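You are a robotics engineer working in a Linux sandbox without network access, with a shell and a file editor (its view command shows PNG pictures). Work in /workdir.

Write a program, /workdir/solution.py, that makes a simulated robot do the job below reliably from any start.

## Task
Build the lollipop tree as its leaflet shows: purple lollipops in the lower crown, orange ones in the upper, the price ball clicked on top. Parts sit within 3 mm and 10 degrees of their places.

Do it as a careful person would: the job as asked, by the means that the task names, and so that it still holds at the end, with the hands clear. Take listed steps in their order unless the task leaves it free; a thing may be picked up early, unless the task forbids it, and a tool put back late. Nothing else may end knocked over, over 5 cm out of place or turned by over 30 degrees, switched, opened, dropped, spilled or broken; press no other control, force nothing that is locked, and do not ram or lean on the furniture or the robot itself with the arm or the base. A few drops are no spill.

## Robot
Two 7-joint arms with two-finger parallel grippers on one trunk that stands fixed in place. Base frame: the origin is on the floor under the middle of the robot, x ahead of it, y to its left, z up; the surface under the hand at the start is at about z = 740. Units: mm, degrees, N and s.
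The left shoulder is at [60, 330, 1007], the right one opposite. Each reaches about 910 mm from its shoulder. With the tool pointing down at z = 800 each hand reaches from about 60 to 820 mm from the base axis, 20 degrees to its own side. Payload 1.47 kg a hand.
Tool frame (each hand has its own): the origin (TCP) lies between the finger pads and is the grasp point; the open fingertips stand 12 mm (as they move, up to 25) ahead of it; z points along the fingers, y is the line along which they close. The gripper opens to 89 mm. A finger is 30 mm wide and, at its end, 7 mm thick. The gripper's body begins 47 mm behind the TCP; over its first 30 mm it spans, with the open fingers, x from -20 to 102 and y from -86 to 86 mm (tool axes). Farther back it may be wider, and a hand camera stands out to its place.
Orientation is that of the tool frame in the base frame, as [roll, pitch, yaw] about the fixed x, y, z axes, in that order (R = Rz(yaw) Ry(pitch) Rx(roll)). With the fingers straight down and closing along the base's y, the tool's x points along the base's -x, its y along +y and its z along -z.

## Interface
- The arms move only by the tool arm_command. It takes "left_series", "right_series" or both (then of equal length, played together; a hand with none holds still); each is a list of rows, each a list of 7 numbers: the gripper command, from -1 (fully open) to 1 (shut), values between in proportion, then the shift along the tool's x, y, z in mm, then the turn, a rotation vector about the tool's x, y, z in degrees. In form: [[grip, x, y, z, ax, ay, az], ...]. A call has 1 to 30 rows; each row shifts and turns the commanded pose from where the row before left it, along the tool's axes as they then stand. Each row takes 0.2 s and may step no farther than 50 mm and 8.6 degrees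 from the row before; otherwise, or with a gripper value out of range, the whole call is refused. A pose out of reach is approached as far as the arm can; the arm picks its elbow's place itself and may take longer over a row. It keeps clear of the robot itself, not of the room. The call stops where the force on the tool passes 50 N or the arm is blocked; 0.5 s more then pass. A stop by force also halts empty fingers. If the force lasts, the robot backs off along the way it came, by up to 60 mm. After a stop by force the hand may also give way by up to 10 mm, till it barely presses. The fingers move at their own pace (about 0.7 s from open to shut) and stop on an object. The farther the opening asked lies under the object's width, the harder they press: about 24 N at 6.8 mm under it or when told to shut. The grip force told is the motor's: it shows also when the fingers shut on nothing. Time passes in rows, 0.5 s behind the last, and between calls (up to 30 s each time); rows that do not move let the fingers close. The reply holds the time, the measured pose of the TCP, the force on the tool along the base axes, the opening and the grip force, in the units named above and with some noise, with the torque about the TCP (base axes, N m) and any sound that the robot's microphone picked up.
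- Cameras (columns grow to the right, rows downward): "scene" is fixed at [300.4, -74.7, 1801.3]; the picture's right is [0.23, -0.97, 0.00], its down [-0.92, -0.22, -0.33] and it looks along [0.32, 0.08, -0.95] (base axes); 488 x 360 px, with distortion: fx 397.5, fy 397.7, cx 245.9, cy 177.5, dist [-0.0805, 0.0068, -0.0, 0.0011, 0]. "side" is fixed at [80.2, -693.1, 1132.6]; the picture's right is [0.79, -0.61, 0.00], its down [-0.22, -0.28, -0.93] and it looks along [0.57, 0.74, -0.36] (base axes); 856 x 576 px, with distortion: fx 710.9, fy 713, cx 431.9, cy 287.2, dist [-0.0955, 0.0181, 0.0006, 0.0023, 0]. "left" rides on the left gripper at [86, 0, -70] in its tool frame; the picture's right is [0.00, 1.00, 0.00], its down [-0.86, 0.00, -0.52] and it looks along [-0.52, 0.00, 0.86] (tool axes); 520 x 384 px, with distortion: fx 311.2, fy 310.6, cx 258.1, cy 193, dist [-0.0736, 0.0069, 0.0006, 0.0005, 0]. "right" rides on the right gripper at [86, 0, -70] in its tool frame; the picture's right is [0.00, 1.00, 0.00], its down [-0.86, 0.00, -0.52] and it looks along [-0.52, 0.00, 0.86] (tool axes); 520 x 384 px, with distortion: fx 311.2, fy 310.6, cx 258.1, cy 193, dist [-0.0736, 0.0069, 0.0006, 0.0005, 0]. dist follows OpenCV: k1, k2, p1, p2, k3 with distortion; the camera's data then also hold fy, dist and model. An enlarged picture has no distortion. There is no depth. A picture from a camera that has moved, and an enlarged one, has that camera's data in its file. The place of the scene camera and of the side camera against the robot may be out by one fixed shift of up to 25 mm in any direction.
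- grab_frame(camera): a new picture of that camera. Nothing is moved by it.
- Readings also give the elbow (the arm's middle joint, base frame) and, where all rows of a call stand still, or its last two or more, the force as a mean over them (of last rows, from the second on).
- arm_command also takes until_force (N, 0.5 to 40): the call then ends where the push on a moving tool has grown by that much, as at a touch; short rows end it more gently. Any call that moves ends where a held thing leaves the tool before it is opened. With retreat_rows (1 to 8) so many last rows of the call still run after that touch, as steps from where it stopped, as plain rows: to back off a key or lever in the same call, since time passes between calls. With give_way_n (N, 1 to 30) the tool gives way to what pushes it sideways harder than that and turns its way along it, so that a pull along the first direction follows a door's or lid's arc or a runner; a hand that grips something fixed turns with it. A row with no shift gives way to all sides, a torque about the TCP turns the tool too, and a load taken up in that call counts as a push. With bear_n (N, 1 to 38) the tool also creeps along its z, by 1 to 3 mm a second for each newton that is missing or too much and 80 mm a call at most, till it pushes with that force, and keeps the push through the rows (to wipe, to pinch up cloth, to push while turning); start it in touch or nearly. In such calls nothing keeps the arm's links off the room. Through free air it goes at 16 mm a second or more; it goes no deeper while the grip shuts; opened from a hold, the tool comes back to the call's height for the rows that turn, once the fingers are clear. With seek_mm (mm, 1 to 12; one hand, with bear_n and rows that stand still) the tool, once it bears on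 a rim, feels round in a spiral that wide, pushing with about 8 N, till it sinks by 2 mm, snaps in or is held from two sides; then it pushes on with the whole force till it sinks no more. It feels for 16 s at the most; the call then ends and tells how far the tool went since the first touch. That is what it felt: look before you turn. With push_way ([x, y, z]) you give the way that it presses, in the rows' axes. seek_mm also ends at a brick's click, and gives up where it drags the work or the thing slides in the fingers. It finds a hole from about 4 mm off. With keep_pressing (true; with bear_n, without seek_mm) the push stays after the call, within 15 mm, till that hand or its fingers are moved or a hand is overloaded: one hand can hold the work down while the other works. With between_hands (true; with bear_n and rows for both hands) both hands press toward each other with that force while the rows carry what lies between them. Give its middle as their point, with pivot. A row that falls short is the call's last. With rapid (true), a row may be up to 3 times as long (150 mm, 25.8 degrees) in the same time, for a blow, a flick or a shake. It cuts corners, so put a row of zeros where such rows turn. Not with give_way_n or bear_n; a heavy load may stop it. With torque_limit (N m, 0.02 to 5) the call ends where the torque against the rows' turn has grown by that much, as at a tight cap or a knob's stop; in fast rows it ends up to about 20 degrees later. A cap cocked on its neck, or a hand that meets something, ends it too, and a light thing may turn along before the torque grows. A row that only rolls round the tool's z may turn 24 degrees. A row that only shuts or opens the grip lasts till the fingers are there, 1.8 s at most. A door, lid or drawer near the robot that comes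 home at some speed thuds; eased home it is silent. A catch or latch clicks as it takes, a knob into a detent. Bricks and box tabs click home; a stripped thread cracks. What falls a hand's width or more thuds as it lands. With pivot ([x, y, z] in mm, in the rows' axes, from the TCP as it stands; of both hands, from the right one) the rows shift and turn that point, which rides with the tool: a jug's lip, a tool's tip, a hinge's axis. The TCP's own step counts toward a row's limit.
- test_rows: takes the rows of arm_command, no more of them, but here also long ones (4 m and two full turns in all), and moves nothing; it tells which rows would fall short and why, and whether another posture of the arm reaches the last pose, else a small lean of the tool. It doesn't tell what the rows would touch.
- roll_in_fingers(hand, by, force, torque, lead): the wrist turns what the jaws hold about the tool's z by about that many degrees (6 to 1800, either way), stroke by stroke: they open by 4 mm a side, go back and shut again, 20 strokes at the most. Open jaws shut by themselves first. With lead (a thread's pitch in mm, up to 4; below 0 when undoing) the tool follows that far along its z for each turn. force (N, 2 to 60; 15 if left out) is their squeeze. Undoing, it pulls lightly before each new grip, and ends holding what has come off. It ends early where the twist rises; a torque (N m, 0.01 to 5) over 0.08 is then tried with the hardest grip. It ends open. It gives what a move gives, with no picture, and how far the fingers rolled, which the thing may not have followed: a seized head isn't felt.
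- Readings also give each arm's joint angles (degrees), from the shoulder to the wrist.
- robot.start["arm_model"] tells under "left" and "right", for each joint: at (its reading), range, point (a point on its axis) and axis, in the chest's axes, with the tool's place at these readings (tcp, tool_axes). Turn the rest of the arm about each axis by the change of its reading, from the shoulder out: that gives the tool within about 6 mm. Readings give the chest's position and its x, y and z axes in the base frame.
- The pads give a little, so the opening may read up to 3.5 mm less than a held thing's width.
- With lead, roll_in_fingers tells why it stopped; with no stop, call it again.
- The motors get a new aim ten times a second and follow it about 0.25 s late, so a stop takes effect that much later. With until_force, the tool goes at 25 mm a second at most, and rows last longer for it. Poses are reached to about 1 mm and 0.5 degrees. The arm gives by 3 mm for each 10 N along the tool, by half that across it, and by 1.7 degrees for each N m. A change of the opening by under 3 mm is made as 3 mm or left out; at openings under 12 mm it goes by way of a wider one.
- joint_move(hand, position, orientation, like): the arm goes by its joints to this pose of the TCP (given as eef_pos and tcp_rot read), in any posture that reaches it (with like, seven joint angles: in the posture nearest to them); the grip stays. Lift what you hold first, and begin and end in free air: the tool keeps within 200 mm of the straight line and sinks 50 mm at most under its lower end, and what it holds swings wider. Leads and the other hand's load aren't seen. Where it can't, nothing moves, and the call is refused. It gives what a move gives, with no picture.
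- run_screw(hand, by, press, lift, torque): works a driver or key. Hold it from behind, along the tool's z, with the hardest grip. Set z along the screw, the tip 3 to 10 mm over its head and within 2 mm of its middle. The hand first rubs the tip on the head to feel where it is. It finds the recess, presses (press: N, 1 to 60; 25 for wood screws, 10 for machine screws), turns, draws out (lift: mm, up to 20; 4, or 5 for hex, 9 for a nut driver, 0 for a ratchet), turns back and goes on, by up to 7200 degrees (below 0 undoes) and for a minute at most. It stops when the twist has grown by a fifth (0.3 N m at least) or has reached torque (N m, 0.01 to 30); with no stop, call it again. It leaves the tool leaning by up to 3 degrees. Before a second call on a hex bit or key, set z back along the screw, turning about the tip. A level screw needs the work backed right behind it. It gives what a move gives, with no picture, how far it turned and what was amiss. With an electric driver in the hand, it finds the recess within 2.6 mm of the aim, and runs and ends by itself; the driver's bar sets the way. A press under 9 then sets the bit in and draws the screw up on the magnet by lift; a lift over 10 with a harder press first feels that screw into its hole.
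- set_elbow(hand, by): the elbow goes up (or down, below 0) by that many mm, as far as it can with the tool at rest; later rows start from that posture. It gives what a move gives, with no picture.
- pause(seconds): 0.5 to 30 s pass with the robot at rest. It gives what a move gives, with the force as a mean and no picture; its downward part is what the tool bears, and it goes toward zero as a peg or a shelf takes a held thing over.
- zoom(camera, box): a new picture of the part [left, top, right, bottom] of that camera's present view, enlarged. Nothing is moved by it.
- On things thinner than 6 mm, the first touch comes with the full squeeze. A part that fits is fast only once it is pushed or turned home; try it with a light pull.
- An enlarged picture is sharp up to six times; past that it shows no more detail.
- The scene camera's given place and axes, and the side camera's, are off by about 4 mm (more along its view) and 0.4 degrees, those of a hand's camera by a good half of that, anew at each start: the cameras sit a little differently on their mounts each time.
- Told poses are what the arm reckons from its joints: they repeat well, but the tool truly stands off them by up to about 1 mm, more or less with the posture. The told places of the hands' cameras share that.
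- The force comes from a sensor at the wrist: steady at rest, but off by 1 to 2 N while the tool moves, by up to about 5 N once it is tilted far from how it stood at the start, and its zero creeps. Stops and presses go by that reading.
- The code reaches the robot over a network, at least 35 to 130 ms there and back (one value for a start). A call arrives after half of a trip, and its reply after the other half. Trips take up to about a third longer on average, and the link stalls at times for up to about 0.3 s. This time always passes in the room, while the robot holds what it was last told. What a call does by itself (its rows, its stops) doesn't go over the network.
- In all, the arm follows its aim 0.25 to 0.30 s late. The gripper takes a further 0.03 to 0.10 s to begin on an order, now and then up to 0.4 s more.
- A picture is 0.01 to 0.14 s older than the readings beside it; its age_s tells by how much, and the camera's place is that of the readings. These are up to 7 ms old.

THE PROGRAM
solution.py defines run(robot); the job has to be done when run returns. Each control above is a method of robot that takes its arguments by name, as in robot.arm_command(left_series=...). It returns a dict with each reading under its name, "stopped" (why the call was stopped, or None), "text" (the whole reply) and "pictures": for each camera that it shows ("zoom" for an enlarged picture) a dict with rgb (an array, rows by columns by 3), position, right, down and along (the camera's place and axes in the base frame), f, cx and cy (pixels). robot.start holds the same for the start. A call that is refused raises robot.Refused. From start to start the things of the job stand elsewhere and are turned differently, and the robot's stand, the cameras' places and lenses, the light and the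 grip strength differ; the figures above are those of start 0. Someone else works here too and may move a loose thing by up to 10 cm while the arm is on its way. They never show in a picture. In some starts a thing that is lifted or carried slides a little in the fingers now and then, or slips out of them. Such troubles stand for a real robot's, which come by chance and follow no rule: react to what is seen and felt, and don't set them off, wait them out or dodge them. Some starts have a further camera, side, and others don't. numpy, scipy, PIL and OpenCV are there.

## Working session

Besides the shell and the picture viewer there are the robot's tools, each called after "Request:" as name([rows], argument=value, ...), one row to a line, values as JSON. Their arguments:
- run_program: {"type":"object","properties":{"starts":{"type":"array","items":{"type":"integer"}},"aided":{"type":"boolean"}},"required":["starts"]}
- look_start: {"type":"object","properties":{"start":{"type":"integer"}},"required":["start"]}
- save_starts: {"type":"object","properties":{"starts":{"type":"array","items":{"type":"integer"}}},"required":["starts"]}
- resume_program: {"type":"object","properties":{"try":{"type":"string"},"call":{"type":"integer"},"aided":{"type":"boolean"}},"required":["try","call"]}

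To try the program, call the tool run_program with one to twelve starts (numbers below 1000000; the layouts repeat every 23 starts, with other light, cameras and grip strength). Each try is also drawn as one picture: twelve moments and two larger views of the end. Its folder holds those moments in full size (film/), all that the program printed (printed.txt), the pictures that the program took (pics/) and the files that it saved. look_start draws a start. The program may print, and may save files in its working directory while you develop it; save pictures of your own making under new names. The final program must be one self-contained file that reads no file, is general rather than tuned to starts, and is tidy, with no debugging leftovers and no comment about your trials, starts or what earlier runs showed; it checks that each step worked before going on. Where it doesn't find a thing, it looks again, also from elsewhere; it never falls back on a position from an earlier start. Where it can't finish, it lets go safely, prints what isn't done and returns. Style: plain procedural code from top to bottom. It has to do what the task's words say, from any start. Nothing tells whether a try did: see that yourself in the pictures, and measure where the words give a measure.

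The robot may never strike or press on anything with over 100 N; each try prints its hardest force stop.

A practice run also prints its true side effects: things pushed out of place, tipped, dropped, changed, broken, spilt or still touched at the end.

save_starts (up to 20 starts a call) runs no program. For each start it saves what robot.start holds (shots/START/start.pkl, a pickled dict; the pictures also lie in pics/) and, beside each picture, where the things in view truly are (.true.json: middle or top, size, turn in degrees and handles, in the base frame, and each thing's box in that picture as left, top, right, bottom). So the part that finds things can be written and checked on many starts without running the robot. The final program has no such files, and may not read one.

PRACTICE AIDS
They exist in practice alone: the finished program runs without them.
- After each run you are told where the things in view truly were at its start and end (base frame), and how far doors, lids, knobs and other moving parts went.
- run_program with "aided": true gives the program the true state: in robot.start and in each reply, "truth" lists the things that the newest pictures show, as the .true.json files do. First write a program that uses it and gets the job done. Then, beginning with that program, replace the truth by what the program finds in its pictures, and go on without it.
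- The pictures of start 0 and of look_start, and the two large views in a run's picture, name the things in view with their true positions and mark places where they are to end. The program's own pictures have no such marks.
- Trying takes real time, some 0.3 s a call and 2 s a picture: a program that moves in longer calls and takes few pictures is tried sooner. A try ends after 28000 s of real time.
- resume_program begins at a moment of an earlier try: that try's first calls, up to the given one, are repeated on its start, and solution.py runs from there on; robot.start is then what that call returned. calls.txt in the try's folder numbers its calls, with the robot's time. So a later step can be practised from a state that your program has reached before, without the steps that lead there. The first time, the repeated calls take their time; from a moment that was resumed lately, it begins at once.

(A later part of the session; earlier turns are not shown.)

Request:
run_program(starts=[32,33,41,42,43,45,46,47])

```text
start 32: the program ran to its end; ended at 769 s after 519 calls; force stops 0; side effects: none; picture: runs/032_start32/film.png
truly, at the start (base frame, mm): black tree stand middle [413.0, 157.0, 817.0], turned -142.0 degrees; wide crown middle [677.0, 315.0, 761.0], turned 86.0 degrees; lollipop middle [355.0, 518.0, 748.0], turned 101.0 degrees; lollipop middle [759.0, 190.0, 748.0], turned 172.0 degrees; lollipop middle [680.0, -40.0, 748.0], turned 62.0 degrees; lollipop middle [329.0, -26.0, 748.0], turned 73.0 degrees; lollipop middle [583.0, 189.0, 748.0], turned -106.0 degrees; narrow crown middle [698.0, 214.0, 761.0], turned -2.0 degrees; lollipop middle [730.0, 484.0, 748.0], turned 2.0 degrees; lollipop middle [639.0, 103.0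, 748.0], turned -107.0 degrees; lollipop middle [424.0, -156.0, 748.0], turned 93.0 degrees; lollipop middle [599.0, -181.0, 748.0], turned 19.0 degrees; lollipop middle [795.0, -155.0, 748.0], turned -66.0 degrees; white spacer middle [638.0, 397.0, 755.0], turned 142.0 degrees; red price ball middle [455.0, -13.0, 764.0], turned 153.0 degrees; wooden lollipop rack middle [540.0, -85.0, 756.0], turned -90.0 degrees
truly, at the end (base frame, mm): black tree stand middle [412.0, 157.0, 817.0], turned -142.0 degrees; wide crown middle [414.0, 154.0, 781.0], turned -70.0 degrees; lollipop middle [433.0, 102.0, 805.0], turned 165.0 degrees; lollipop middle [364.0, 191.0, 805.0], turned -149.0 degrees; lollipop middle [366.0, 121.0, 805.0], turned -158.0 degrees; lollipop middle [429.0, 214.0, 805.0], turned -136.0 degrees; lollipop middle [472.0, 159.0, 805.0], turned 166.0 degrees; narrow crown middle [412.0, 160.0, 853.0], turned -70.0 degrees; lollipop middle [444.0, 182.0, 883.0], turned -47.0 degrees; lollipop middle [374.0, 157.0, 883.0], turned 137.0 degrees; lollipop middle [399.0, 195.0, 883.0], turned -164.0 degrees; lollipop middle [402.0, 120.0, 883.0], turned -148.0 degrees; lollipop middle [445.0, 136.0, 883.0], turned -129.0 degrees; white spacer middle [413.0, 158.0, 817.0], turned 74.0 degrees; red price ball middle [412.0, 157.0, 906.0], turned 174.0 degrees; thick gum packet middle [541.0, -491.0, 758.0], turned 0.0 degrees
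768 The tree is built.

start 33: the program ran to its end; ended at 744 s after 538 calls; force stops 0; side effects: none; picture: runs/032_start33/film.png
truly, at the start (base frame, mm): black tree stand middle [704.0, -62.0, 817.0], turned 94.0 degrees; wide crown middle [653.0, 423.0, 761.0], turned 46.0 degrees; lollipop middle [624.0, 82.0, 748.0], turned -56.0 degrees; lollipop middle [367.0, 311.0, 748.0], turned -40.0 degrees; lollipop middle [420.0, -27.0, 748.0], turned 28.0 degrees; lollipop middle [350.0, -285.0, 748.0], turned -145.0 degrees; lollipop middle [651.0, -244.0, 748.0], turned -25.0 degrees; narrow crown middle [754.0, -315.0, 761.0], turned 1.0 degrees; lollipop middle [652.0, 239.0, 748.0], turned 22.0 degrees; lollipop middle [590.0, -36.0, 748.0], turned -137.0 degrees; lollipop middle [467.0, 57.0, 748.0], turned 164.0 degrees; lollipop middle [739.0, -203.0, 748.0], turned -5.0 degrees; lollipop middle [754.0, -453.0, 748.0], turned 117.0 degrees; white spacer middle [372.0, 120.0, 755.0], turned 45.0 degrees; red price ball middle [501.0, -86.0, 764.0], turned 152.0 degrees; wooden lollipop rack middle [540.0, 205.0, 756.0], turned -90.0 degrees
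truly, at the end (base frame, mm): black tree stand middle [704.0, -62.0, 817.0], turned 94.0 degrees; wide crown middle [702.0, -65.0, 781.0], turned -122.0 degrees; lollipop middle [759.0, -39.0, 805.0], turned 38.0 degrees; lollipop middle [647.0, -48.0, 805.0], turned 137.0 degrees; lollipop middle [743.0, -107.0, 805.0], turned 160.0 degrees; lollipop middle [701.0, -3.0, 805.0], turned 124.0 degrees; lollipop middle [674.0, -112.0, 805.0], turned 29.0 degrees; narrow crown middle [702.0, -63.0, 853.0], turned 22.0 degrees; lollipop middle [707.0, -101.0, 883.0], turned 6.0 degrees; lollipop middle [743.0, -71.0, 883.0], turned 81.0 degrees; lollipop middle [679.0, -32.0, 883.0], turned -10.0 degrees; lollipop middle [726.0, -28.0, 883.0], turned 153.0 degrees; lollipop middle [668.0, -77.0, 883.0], turned 125.0 degrees; white spacer middle [705.0, -62.0, 817.0], turned -50.0 degrees; red price ball middle [704.0, -62.0, 906.0], turned 170.0 degrees; wooden lollipop rack middle [540.0, 205.0, 756.0], turned -90.0 degrees
743 The tree is built.

start 41: the program ran to its end; ended at 892 s after 574 calls; force stops 0; side effects: none; picture: runs/032_start41/film.png
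truly, at the start (base frame, mm): black tree stand middle [675.0, 20.0, 817.0], turned -157.0 degrees; wide crown middle [639.0, 320.0, 761.0], turned -178.0 degrees; lollipop middle [721.0, 460.0, 748.0], turned 23.0 degrees; lollipop middle [709.0, 175.0, 748.0], turned -69.0 degrees; lollipop middle [653.0, 152.0, 748.0], turned -179.0 degrees; lollipop middle [817.0, -273.0, 748.0], turned 70.0 degrees; lollipop middle [732.0, -114.0, 748.0], turned 86.0 degrees; narrow crown middle [635.0, -133.0, 761.0], turned 169.0 degrees; lollipop middle [641.0, 435.0, 748.0], turned -124.0 degrees; lollipop middle [420.0, 309.0, 748.0], turned -38.0 degrees; lollipop middle [765.0, 185.0, 748.0], turned 22.0 degrees; lollipop middle [355.0, -79.0, 748.0], turned -77.0 degrees; lollipop middle [603.0, -187.0, 748.0], turned -12.0 degrees; white spacer middle [484.0, 103.0, 755.0], turned -85.0 degrees; red price ball middle [740.0, -200.0, 764.0], turned -49.0 degrees; thick gum packet middle [541.0, -591.0, 758.0], turned 0.0 degrees
truly, at the end (base frame, mm): black tree stand middle [675.0, 20.0, 817.0], turned -157.0 degrees; wide crown middle [673.0, 23.0, 781.0], turned 130.0 degrees; lollipop middle [679.0, -39.0, 805.0], turned 123.0 degrees; lollipop middle [707.0, 70.0, 805.0], turned -8.0 degrees; lollipop middle [733.0, 5.0, 805.0], turned 15.0 degrees; lollipop middle [621.0, -2.0, 805.0], turned -72.0 degrees; lollipop middle [638.0, 65.0, 805.0], turned -35.0 degrees; narrow crown middle [679.0, 21.0, 853.0], turned -158.0 degrees; lollipop middle [712.0, 35.0, 883.0], turned 117.0 degrees; lollipop middle [701.0, -10.0, 883.0], turned 45.0 degrees; lollipop middle [655.0, -13.0, 883.0], turned 120.0 degrees; lollipop middle [673.0, 59.0, 883.0], turned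 -24.0 degrees; lollipop middle [638.0, 30.0, 883.0], turned 43.0 degrees; white spacer middle [676.0, 20.0, 817.0], turned -14.0 degrees; red price ball middle [675.0, 20.0, 906.0], turned -59.0 degrees; wooden lollipop rack middle [540.0, 305.0, 756.0], turned -90.0 degrees
800 Trying again: the orange lollipop can't be taken as planned
892 The tree is built.

start 42: the program ran to its end; ended at 777 s after 553 calls; force stops 0; side effects: none; picture: runs/032_start42/film.png
truly, at the start (base frame, mm): black tree stand middle [609.0, 63.0, 817.0], turned -144.0 degrees; wide crown middle [659.0, 230.0, 761.0], turned -86.0 degrees; lollipop middle [439.0, 300.0, 748.0], turned 169.0 degrees; lollipop middle [435.0, 493.0, 748.0], turned -103.0 degrees; lollipop middle [786.0, 361.0, 748.0], turned 34.0 degrees; lollipop middle [627.0, -90.0, 748.0], turned 146.0 degrees; lollipop middle [619.0, -362.0, 748.0], turned -160.0 degrees; narrow crown middle [726.0, -127.0, 761.0], turned -158.0 degrees; lollipop middle [442.0, 204.0, 748.0], turned 172.0 degrees; lollipop middle [658.0, 363.0, 748.0], turned -111.0 degrees; lollipop middle [744.0, 62.0, 748.0], turned 59.0 degrees; lollipop middle [534.0, -375.0, 748.0], turned -136.0 degrees; lollipop middle [776.0, -244.0, 748.0], turned 22.0 degrees; white spacer middle [663.0, 460.0, 755.0], turned -34.0 degrees; red price ball middle [384.0, -253.0, 764.0], turned -21.0 degrees; wooden lollipop rack middle [540.0, -185.0, 756.0], turned -90.0 degrees
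truly, at the end (base frame, mm): black tree stand middle [609.0, 63.0, 817.0], turned -144.0 degrees; wide crown middle [611.0, 67.0, 781.0], turned 72.0 degrees; lollipop middle [562.0, 98.0, 805.0], turned 129.0 degrees; lollipop middle [628.0, 7.0, 805.0], turned 124.0 degrees; lollipop middle [562.0, 28.0, 805.0], turned 7.0 degrees; lollipop middle [669.0, 64.0, 805.0], turned 151.0 degrees; lollipop middle [627.0, 119.0, 805.0], turned 88.0 degrees; narrow crown middle [612.0, 65.0, 853.0], turned -144.0 degrees; lollipop middle [597.0, 101.0, 883.0], turned -22.0 degrees; lollipop middle [641.0, 86.0, 883.0], turned 121.0 degrees; lollipop middle [570.0, 63.0, 883.0], turned 125.0 degrees; lollipop middle [642.0, 40.0, 883.0], turned 49.0 degrees; lollipop middle [598.0, 26.0, 883.0], turned -167.0 degrees; white spacer middle [610.0, 63.0, 817.0], turned 144.0 degrees; red price ball middle [609.0, 63.0, 906.0], turned -124.0 degrees; wooden lollipop rack middle [540.0, 305.0, 756.0], turned -90.0 degrees
776 The tree is built.

start 43: the program ran to its end; ended at 826 s after 539 calls; force stops 0; side effects: none; picture: runs/032_start43/film.png
truly, at the start (base frame, mm): black tree stand middle [432.0, 20.0, 817.0], turned -89.0 degrees; wide crown middle [670.0, 156.0, 761.0], turned -90.0 degrees; lollipop middle [664.0, 390.0, 748.0], turned 143.0 degrees; lollipop middle [635.0, 72.0, 748.0], turned -92.0 degrees; lollipop middle [554.0, -29.0, 748.0], turned -3.0 degrees; lollipop middle [604.0, -129.0, 748.0], turned 179.0 degrees; lollipop middle [674.0, -96.0, 748.0], turned -175.0 degrees; narrow crown middle [396.0, -133.0, 761.0], turned 122.0 degrees; lollipop middle [696.0, 289.0, 748.0], turned 123.0 degrees; lollipop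 middle [744.0, 15.0, 748.0], turned 62.0 degrees; lollipop middle [615.0, -234.0, 748.0], turned -31.0 degrees; lollipop middle [399.0, -323.0, 748.0], turned 24.0 degrees; lollipop middle [737.0, -125.0, 748.0], turned 168.0 degrees; white spacer middle [593.0, 198.0, 755.0], turned 173.0 degrees; red price ball middle [627.0, -437.0, 764.0], turned -40.0 degrees; wooden lollipop rack middle [540.0, 205.0, 756.0], turned -90.0 degrees
truly, at the end (base frame, mm): black tree stand middle [432.0, 20.0, 817.0], turned -89.0 degrees; wide crown middle [432.0, 16.0, 781.0], turned -90.0 degrees; lollipop middle [376.0, 1.0, 805.0], turned 169.0 degrees; lollipop middle [467.0, 68.0, 805.0], turned -1.0 degrees; lollipop middle [489.0, 2.0, 805.0], turned 133.0 degrees; lollipop middle [397.0, 68.0, 805.0], turned -70.0 degrees; lollipop middle [433.0, -39.0, 805.0], turned 145.0 degrees; narrow crown middle [435.0, 21.0, 853.0], turned -162.0 degrees; lollipop middle [432.0, 60.0, 883.0], turned -39.0 degrees; lollipop middle [395.0, 32.0, 883.0], turned 125.0 degrees; lollipop middle [470.0, 32.0, 883.0], turned 44.0 degrees; lollipop middle [455.0, -12.0, 883.0], turned -133.0 degrees; lollipop middle [409.0, -12.0, 883.0], turned 57.0 degrees; white spacer middle [432.0, 20.0, 817.0], turned -90.0 degrees; red price ball middle [432.0, 20.0, 906.0], turned 28.0 degrees; wooden lollipop rack middle [540.0, 205.0, 756.0], turned -90.0 degrees
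115 Trying again: the fingers didn't close on the wide crown
122 Trying again: the wide crown isn't where it was
825 The tree is built.

start 45: the program ran to its end; ended at 823 s after 564 calls; force stops 0; side effects: none; picture: runs/032_start45/film.png
truly, at the start (base frame, mm): black tree stand middle [589.0, 57.0, 817.0], turned -86.0 degrees; wide crown middle [805.0, 343.0, 761.0], turned 20.0 degrees; lollipop middle [496.0, 533.0, 748.0], turned 58.0 degrees; lollipop middle [601.0, 187.0, 748.0], turned 3.0 degrees; lollipop middle [428.0, 162.0, 748.0], turned 0.0 degrees; lollipop middle [701.0, 28.0, 748.0], turned -75.0 degrees; lollipop middle [690.0, -175.0, 748.0], turned 20.0 degrees; narrow crown middle [432.0, -10.0, 761.0], turned 79.0 degrees; lollipop middle [666.0, 491.0, 748.0], turned -21.0 degrees; lollipop middle [339.0, 203.0, 748.0], turned -162.0 degrees; lollipop middle [692.0, -140.0, 748.0], turned -165.0 degrees; lollipop middle [618.0, -167.0, 748.0], turned 109.0 degrees; lollipop middle [644.0, -61.0, 748.0], turned 69.0 degrees; white spacer middle [598.0, 476.0, 755.0], turned -3.0 degrees; red price ball middle [557.0, -376.0, 764.0], turned 65.0 degrees; wooden lollipop rack middle [540.0, 305.0, 756.0], turned -90.0 degrees
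truly, at the end (base frame, mm): black tree stand middle [589.0, 57.0, 817.0], turned -86.0 degrees; wide crown middle [590.0, 53.0, 781.0], turned -86.0 degrees; lollipop middle [593.0, -2.0, 805.0], turned 123.0 degrees; lollipop middle [534.0, 36.0, 805.0], turned 6.0 degrees; lollipop middle [647.0, 43.0, 805.0], turned 1.0 degrees; lollipop middle [621.0, 107.0, 805.0], turned 87.0 degrees; lollipop middle [552.0, 103.0, 805.0], turned 114.0 degrees; narrow crown middle [589.0, 60.0, 853.0], turned -86.0 degrees; lollipop middle [626.0, 72.0, 883.0], turned 107.0 degrees; lollipop middle [614.0, 27.0, 883.0], turned -166.0 degrees; lollipop middle [568.0, 24.0, 883.0], turned -159.0 degrees; lollipop middle [587.0, 97.0, 883.0], turned 61.0 degrees; lollipop middle [551.0, 67.0, 883.0], turned 47.0 degrees; white spacer middle [589.0, 57.0, 817.0], turned 130.0 degrees; red price ball middle [589.0, 57.0, 906.0], turned -6.0 degrees; wooden lollipop rack middle [540.0, 305.0, 756.0], turned -90.0 degrees
822 The tree is built.

start 46: the program ran to its end; ended at 879 s after 579 calls; force stops 0; side effects: none; picture: runs/032_start46/film.png
truly, at the start (base frame, mm): black tree stand middle [599.0, 36.0, 817.0], turned -172.0 degrees; wide crown middle [651.0, 480.0, 761.0], turned -82.0 degrees; lollipop middle [692.0, 186.0, 748.0], turned 14.0 degrees; lollipop middle [759.0, 397.0, 748.0], turned -3.0 degrees; lollipop middle [358.0, 375.0, 748.0], turned -176.0 degrees; lollipop middle [451.0, -316.0, 748.0], turned -41.0 degrees; lollipop middle [626.0, -347.0, 748.0], turned 26.0 degrees; narrow crown middle [412.0, 51.0, 761.0], turned -91.0 degrees; lollipop middle [470.0, 247.0, 748.0], turned -12.0 degrees; lollipop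 middle [544.0, 143.0, 748.0], turned 58.0 degrees; lollipop middle [701.0, -107.0, 748.0], turned -42.0 degrees; lollipop middle [410.0, -108.0, 748.0], turned -4.0 degrees; lollipop middle [585.0, -114.0, 748.0], turned 161.0 degrees; white spacer middle [647.0, 278.0, 755.0], turned 31.0 degrees; red price ball middle [779.0, -138.0, 757.0], turned 167.0 degrees; wooden lollipop rack middle [540.0, -185.0, 756.0], turned -90.0 degrees
truly, at the end (base frame, mm): black tree stand middle [599.0, 36.0, 817.0], turned -172.0 degrees; wide crown middle [602.0, 38.0, 781.0], turned 44.0 degrees; lollipop middle [642.0, 76.0, 805.0], turned 28.0 degrees; lollipop middle [573.0, 88.0, 805.0], turned -34.0 degrees; lollipop middle [589.0, -23.0, 805.0], turned 96.0 degrees; lollipop middle [651.0, 7.0, 805.0], turned 136.0 degrees; lollipop middle [540.0, 27.0, 805.0], turned 24.0 degrees; narrow crown middle [597.0, 33.0, 853.0], turned 44.0 degrees; lollipop middle [638.0, 41.0, 883.0], turned -77.0 degrees; lollipop middle [564.0, 54.0, 883.0], turned 115.0 degrees; lollipop middle [616.0, 0.0, 883.0], turned 31.0 degrees; lollipop middle [605.0, 74.0, 883.0], turned 165.0 degrees; lollipop middle [571.0, 8.0, 883.0], turned 139.0 degrees; white spacer middle [599.0, 35.0, 817.0], turned -28.0 degrees; red price ball middle [599.0, 36.0, 906.0], turned -111.0 degrees; wooden lollipop rack middle [540.0, 305.0, 756.0], turned -90.0 degrees
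112 Trying again: the fingers didn't close on the wide crown
118 Trying again: the wide crown isn't where it was
878 The tree is built.

start 47: the program ran to its end; ended at 780 s after 527 calls; force stops 0; side effects: none; picture: runs/032_start47/film.png
truly, at the start (base frame, mm): black tree stand middle [575.0, -40.0, 817.0], turned -90.0 degrees; wide crown middle [687.0, 142.0, 761.0], turned 98.0 degrees; lollipop middle [387.0, 100.0, 748.0], turned 143.0 degrees; lollipop middle [718.0, 294.0, 748.0], turned 103.0 degrees; lollipop middle [406.0, 329.0, 748.0], turned -45.0 degrees; lollipop middle [417.0, -27.0, 748.0], turned 50.0 degrees; lollipop middle [731.0, -128.0, 748.0], turned 1.0 degrees; narrow crown middle [362.0, -129.0, 761.0], turned 79.0 degrees; lollipop middle [421.0, 135.0, 748.0], turned -162.0 degrees; lollipop middle [484.0, 321.0, 748.0], turned 152.0 degrees; lollipop middle [640.0, -178.0, 748.0], turned 34.0 degrees; lollipop middle [472.0, -465.0, 748.0], turned 87.0 degrees; lollipop middle [651.0, -277.0, 748.0], turned -61.0 degrees; white spacer middle [550.0, 422.0, 755.0], turned 68.0 degrees; red price ball middle [444.0, -109.0, 764.0], turned -175.0 degrees; wooden lollipop rack middle [540.0, 205.0, 756.0], turned -90.0 degrees
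truly, at the end (base frame, mm): black tree stand middle [575.0, -40.0, 817.0], turned -90.0 degrees; wide crown middle [578.0, -36.0, 781.0], turned 54.0 degrees; lollipop middle [541.0, 8.0, 805.0], turned -120.0 degrees; lollipop middle [519.0, -58.0, 805.0], turned -55.0 degrees; lollipop middle [576.0, -99.0, 805.0], turned 106.0 degrees; lollipop middle [632.0, -58.0, 805.0], turned 178.0 degrees; lollipop middle [610.0, 8.0, 805.0], turned 70.0 degrees; narrow crown middle [577.0, -42.0, 853.0], turned 126.0 degrees; lollipop middle [613.0, -28.0, 883.0], turned 80.0 degrees; lollipop middle [538.0, -27.0, 883.0], turned 136.0 degrees; lollipop middle [599.0, -71.0, 883.0], turned -149.0 degrees; lollipop middle [552.0, -71.0, 883.0], turned -175.0 degrees; lollipop middle [575.0, 0.0, 883.0], turned 64.0 degrees; white spacer middle [575.0, -39.0, 817.0], turned -18.0 degrees; red price ball middle [575.0, -40.0, 906.0], turned -160.0 degrees; wooden lollipop rack middle [540.0, 205.0, 756.0], turned -90.0 degrees
780 The tree is built.
```

```bash
cd /workdir && for s in 32 33 41 42 43 45 46 47; do echo "== $s"; python3 dev/one.py 032:$s | grep -oE ' tw[^ ]*| ![^!]*!|INSPECTED [^]]*\]| REF| out-?([4-9]|[1-9][0-9])[^ ]*|^[0-9]+/' | sed -E 's/^[0-9]+\//|/' | tr -d '\n'; echo; done
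```

```text
== 32
||||| tw2.5 tw-0.3| tw-0.5| tw0.2| tw0.4|| tw0.1(0.56)| tw-0.4| tw0.2| tw1.1 tw0.5| REF tw-0.4| tw-0.4 tw-0.1 tw-0.0|INSPECTED [] !768 The tree is built.!
== 33
||||| tw0.1| tw-0.3| REF tw-0.2| tw-0.8(0.53) tw-0.6(0.54)| REF tw-0.0(0.54)| REF REF tw0.9 tw2.5 tw1.5| tw-3.0 tw-1.8 tw-1.1| tw0.1| REF tw1.7 tw0.1|| tw-0.0 tw0.0 tw0.2|INSPECTED [] !743 The tree is built.!
== 41
|||||| tw-0.6| tw0.4| tw0.6(0.48)|| tw-0.9 tw-0.3|| tw-0.1| tw-0.9 tw-0.5| tw-1.2 tw-1.4 tw1.1| tw0.0| tw1.3 tw1.0 tw0.2| !800 llipop can't be taken as planned!|| tw0.1 tw-0.7 tw-0.4|INSPECTED [] !892 The tree is built.!
== 42
|| REF||| tw-0.5| tw0.0| tw0.5| tw0.9 tw0.4|| REF tw0.9(0.52) tw-0.0(0.54)| tw0.7 tw1.2 tw0.6| REF tw-0.1| tw1.3 tw0.8 tw0.3| REF tw-1.5 tw-0.8 tw-0.9|| tw0.2 tw0.9 tw0.4|INSPECTED [] !776 The tree is built.!
== 43
| !115 s didn't close on the wide crown!| !122 he wide crown isn't where it was!||||| tw-0.2(0.50)| tw-0.5| REF REF REF REF REF tw-0.4| tw-0.2| tw-0.9 tw-0.3| tw0.4| REF tw-0.6| REF tw1.2 tw0.8 tw0.6| tw0.4|| tw-0.4 tw-0.5 tw-0.3|INSPECTED [] !825 The tree is built.!
== 45
||| REF||| tw0.6| tw0.5| tw-0.4| tw0.7 tw0.7 tw-0.0|| REF tw-0.3(0.57)| tw0.2| tw0.6 tw0.3||| tw0.1| tw0.1| tw0.1 tw-0.3 tw-0.3|INSPECTED [] !822 The tree is built.!
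== 46
| !112 s didn't close on the wide crown!| !118 he wide crown isn't where it was!||||| REF tw0.6 tw-0.6 tw0.2| tw-0.6(0.52)| tw-1.1 tw-0.4|| tw-0.3| tw0.2(0.52)| tw0.3| tw1.0 tw0.7 tw0.6| tw-0.2|| tw0.5|| REF tw-6.4 tw-2.0 tw-0.2 tw-0.1 tw-0.1|INSPECTED [] !878 The tree is built.!
== 47
||||| tw2.2 tw0.2| REF tw-0.2| REF tw-0.7 tw-0.8 tw-0.4| tw-0.4|| tw1.0 tw0.1| tw1.0 tw1.3 tw-0.6| tw0.7 tw0.7 tw0.4| tw0.1| REF tw0.9 tw1.0 tw0.6| tw-0.7 tw-0.7 tw-0.6 tw0.1 tw0.0|INSPECTED [] !780 The tree is built.!
```

```bash
cd /workdir && cat final.sh && ./final.sh; ls -la . src old; grep -n 'trace\|describe\|dev_' solution.py; awk 'length>120' solution.py | wc -l; wc -l solution.py; python3 -m pyflakes solution.py 2>&1 | head
```

```text
#!/bin/sh
cd /workdir && cat src/*.py | grep -v '# dev$' > solution.py && python3 -c "import ast;ast.parse(open('solution.py').read())" && wc -l solution.py
2108 solution.py
.:
total 172
drwxr-xr-x  9 agent agent   4096 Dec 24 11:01 .
drwxr-xr-x 22 root  root    4096 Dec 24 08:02 ..
-rw-r--r--  1 agent agent     30 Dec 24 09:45 .gitignore
-rwxr-xr-x  1 agent agent    123 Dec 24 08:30 build.sh
drwxr-xr-x  2 agent agent   4096 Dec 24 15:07 dev
-rwxr-xr-x  1 agent agent    157 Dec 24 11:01 final.sh
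-rw-r--r--  1 agent agent    645 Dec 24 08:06 mont.py
drwxr-xr-x  6 agent agent   4096 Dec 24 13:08 old
drwxr-xr-x  2 agent agent   4096 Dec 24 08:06 pics
-rwxr-xr-x  1 agent agent    354 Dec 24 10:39 res.sh
drwxr-xr-x 99 agent agent   4096 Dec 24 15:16 runs
drwxr-xr-x 34 agent agent   4096 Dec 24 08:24 shots
-rw-r--r--  1 agent agent 107221 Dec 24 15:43 solution.py
drwxr-xr-x  2 agent agent   4096 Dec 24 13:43 src
drwxr-xr-x  3 agent agent   4096 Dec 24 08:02 start0
-rwxr-xr-x  1 agent agent    276 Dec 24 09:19 sumr.sh

old:
total 228
drwxr-xr-x 6 agent agent   4096 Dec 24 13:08 .
drwxr-xr-x 9 agent agent   4096 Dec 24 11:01 ..
-rw-r--r-- 1 agent agent  99829 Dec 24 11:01 final_1.py
-rw-r--r-- 1 agent agent 104826 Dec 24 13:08 final_2.py
drwxr-xr-x 2 agent agent   4096 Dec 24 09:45 src_a
drwxr-xr-x 2 agent agent   4096 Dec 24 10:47 src_b
drwxr-xr-x 2 agent agent   4096 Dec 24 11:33 src_c
drwxr-xr-x 2 agent agent   4096 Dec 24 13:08 src_d

src:
total 136
drwxr-xr-x 2 agent agent  4096 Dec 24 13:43 .
drwxr-xr-x 9 agent agent  4096 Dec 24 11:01 ..
-rw-r--r-- 1 agent agent  2538 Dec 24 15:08 00_header.py
-rw-r--r-- 1 agent agent  2247 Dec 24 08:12 10_geometry.py
-rw-r--r-- 1 agent agent  3894 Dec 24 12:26 20_kinematics.py
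-rw-r--r-- 1 agent agent  3735 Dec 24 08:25 30_solids.py
-rw-r--r-- 1 agent agent  8863 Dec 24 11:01 35_shapes.py
-rw-r--r-- 1 agent agent  6961 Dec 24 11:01 40_pictures.py
-rw-r--r-- 1 agent agent 17531 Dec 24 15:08 50_finding.py
-rw-r--r-- 1 agent agent 13918 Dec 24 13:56 60_motion.py
-rw-r--r-- 1 agent agent 11073 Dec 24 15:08 65_looking.py
-rw-r--r-- 1 agent agent 16745 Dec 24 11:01 70_planning.py
-rw-r--r-- 1 agent agent 18800 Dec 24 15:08 80_steps.py
-rw-r--r-- 1 agent agent  2945 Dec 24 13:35 90_run.py
0
2108 solution.py
python3.13: No module named pyflakes
```

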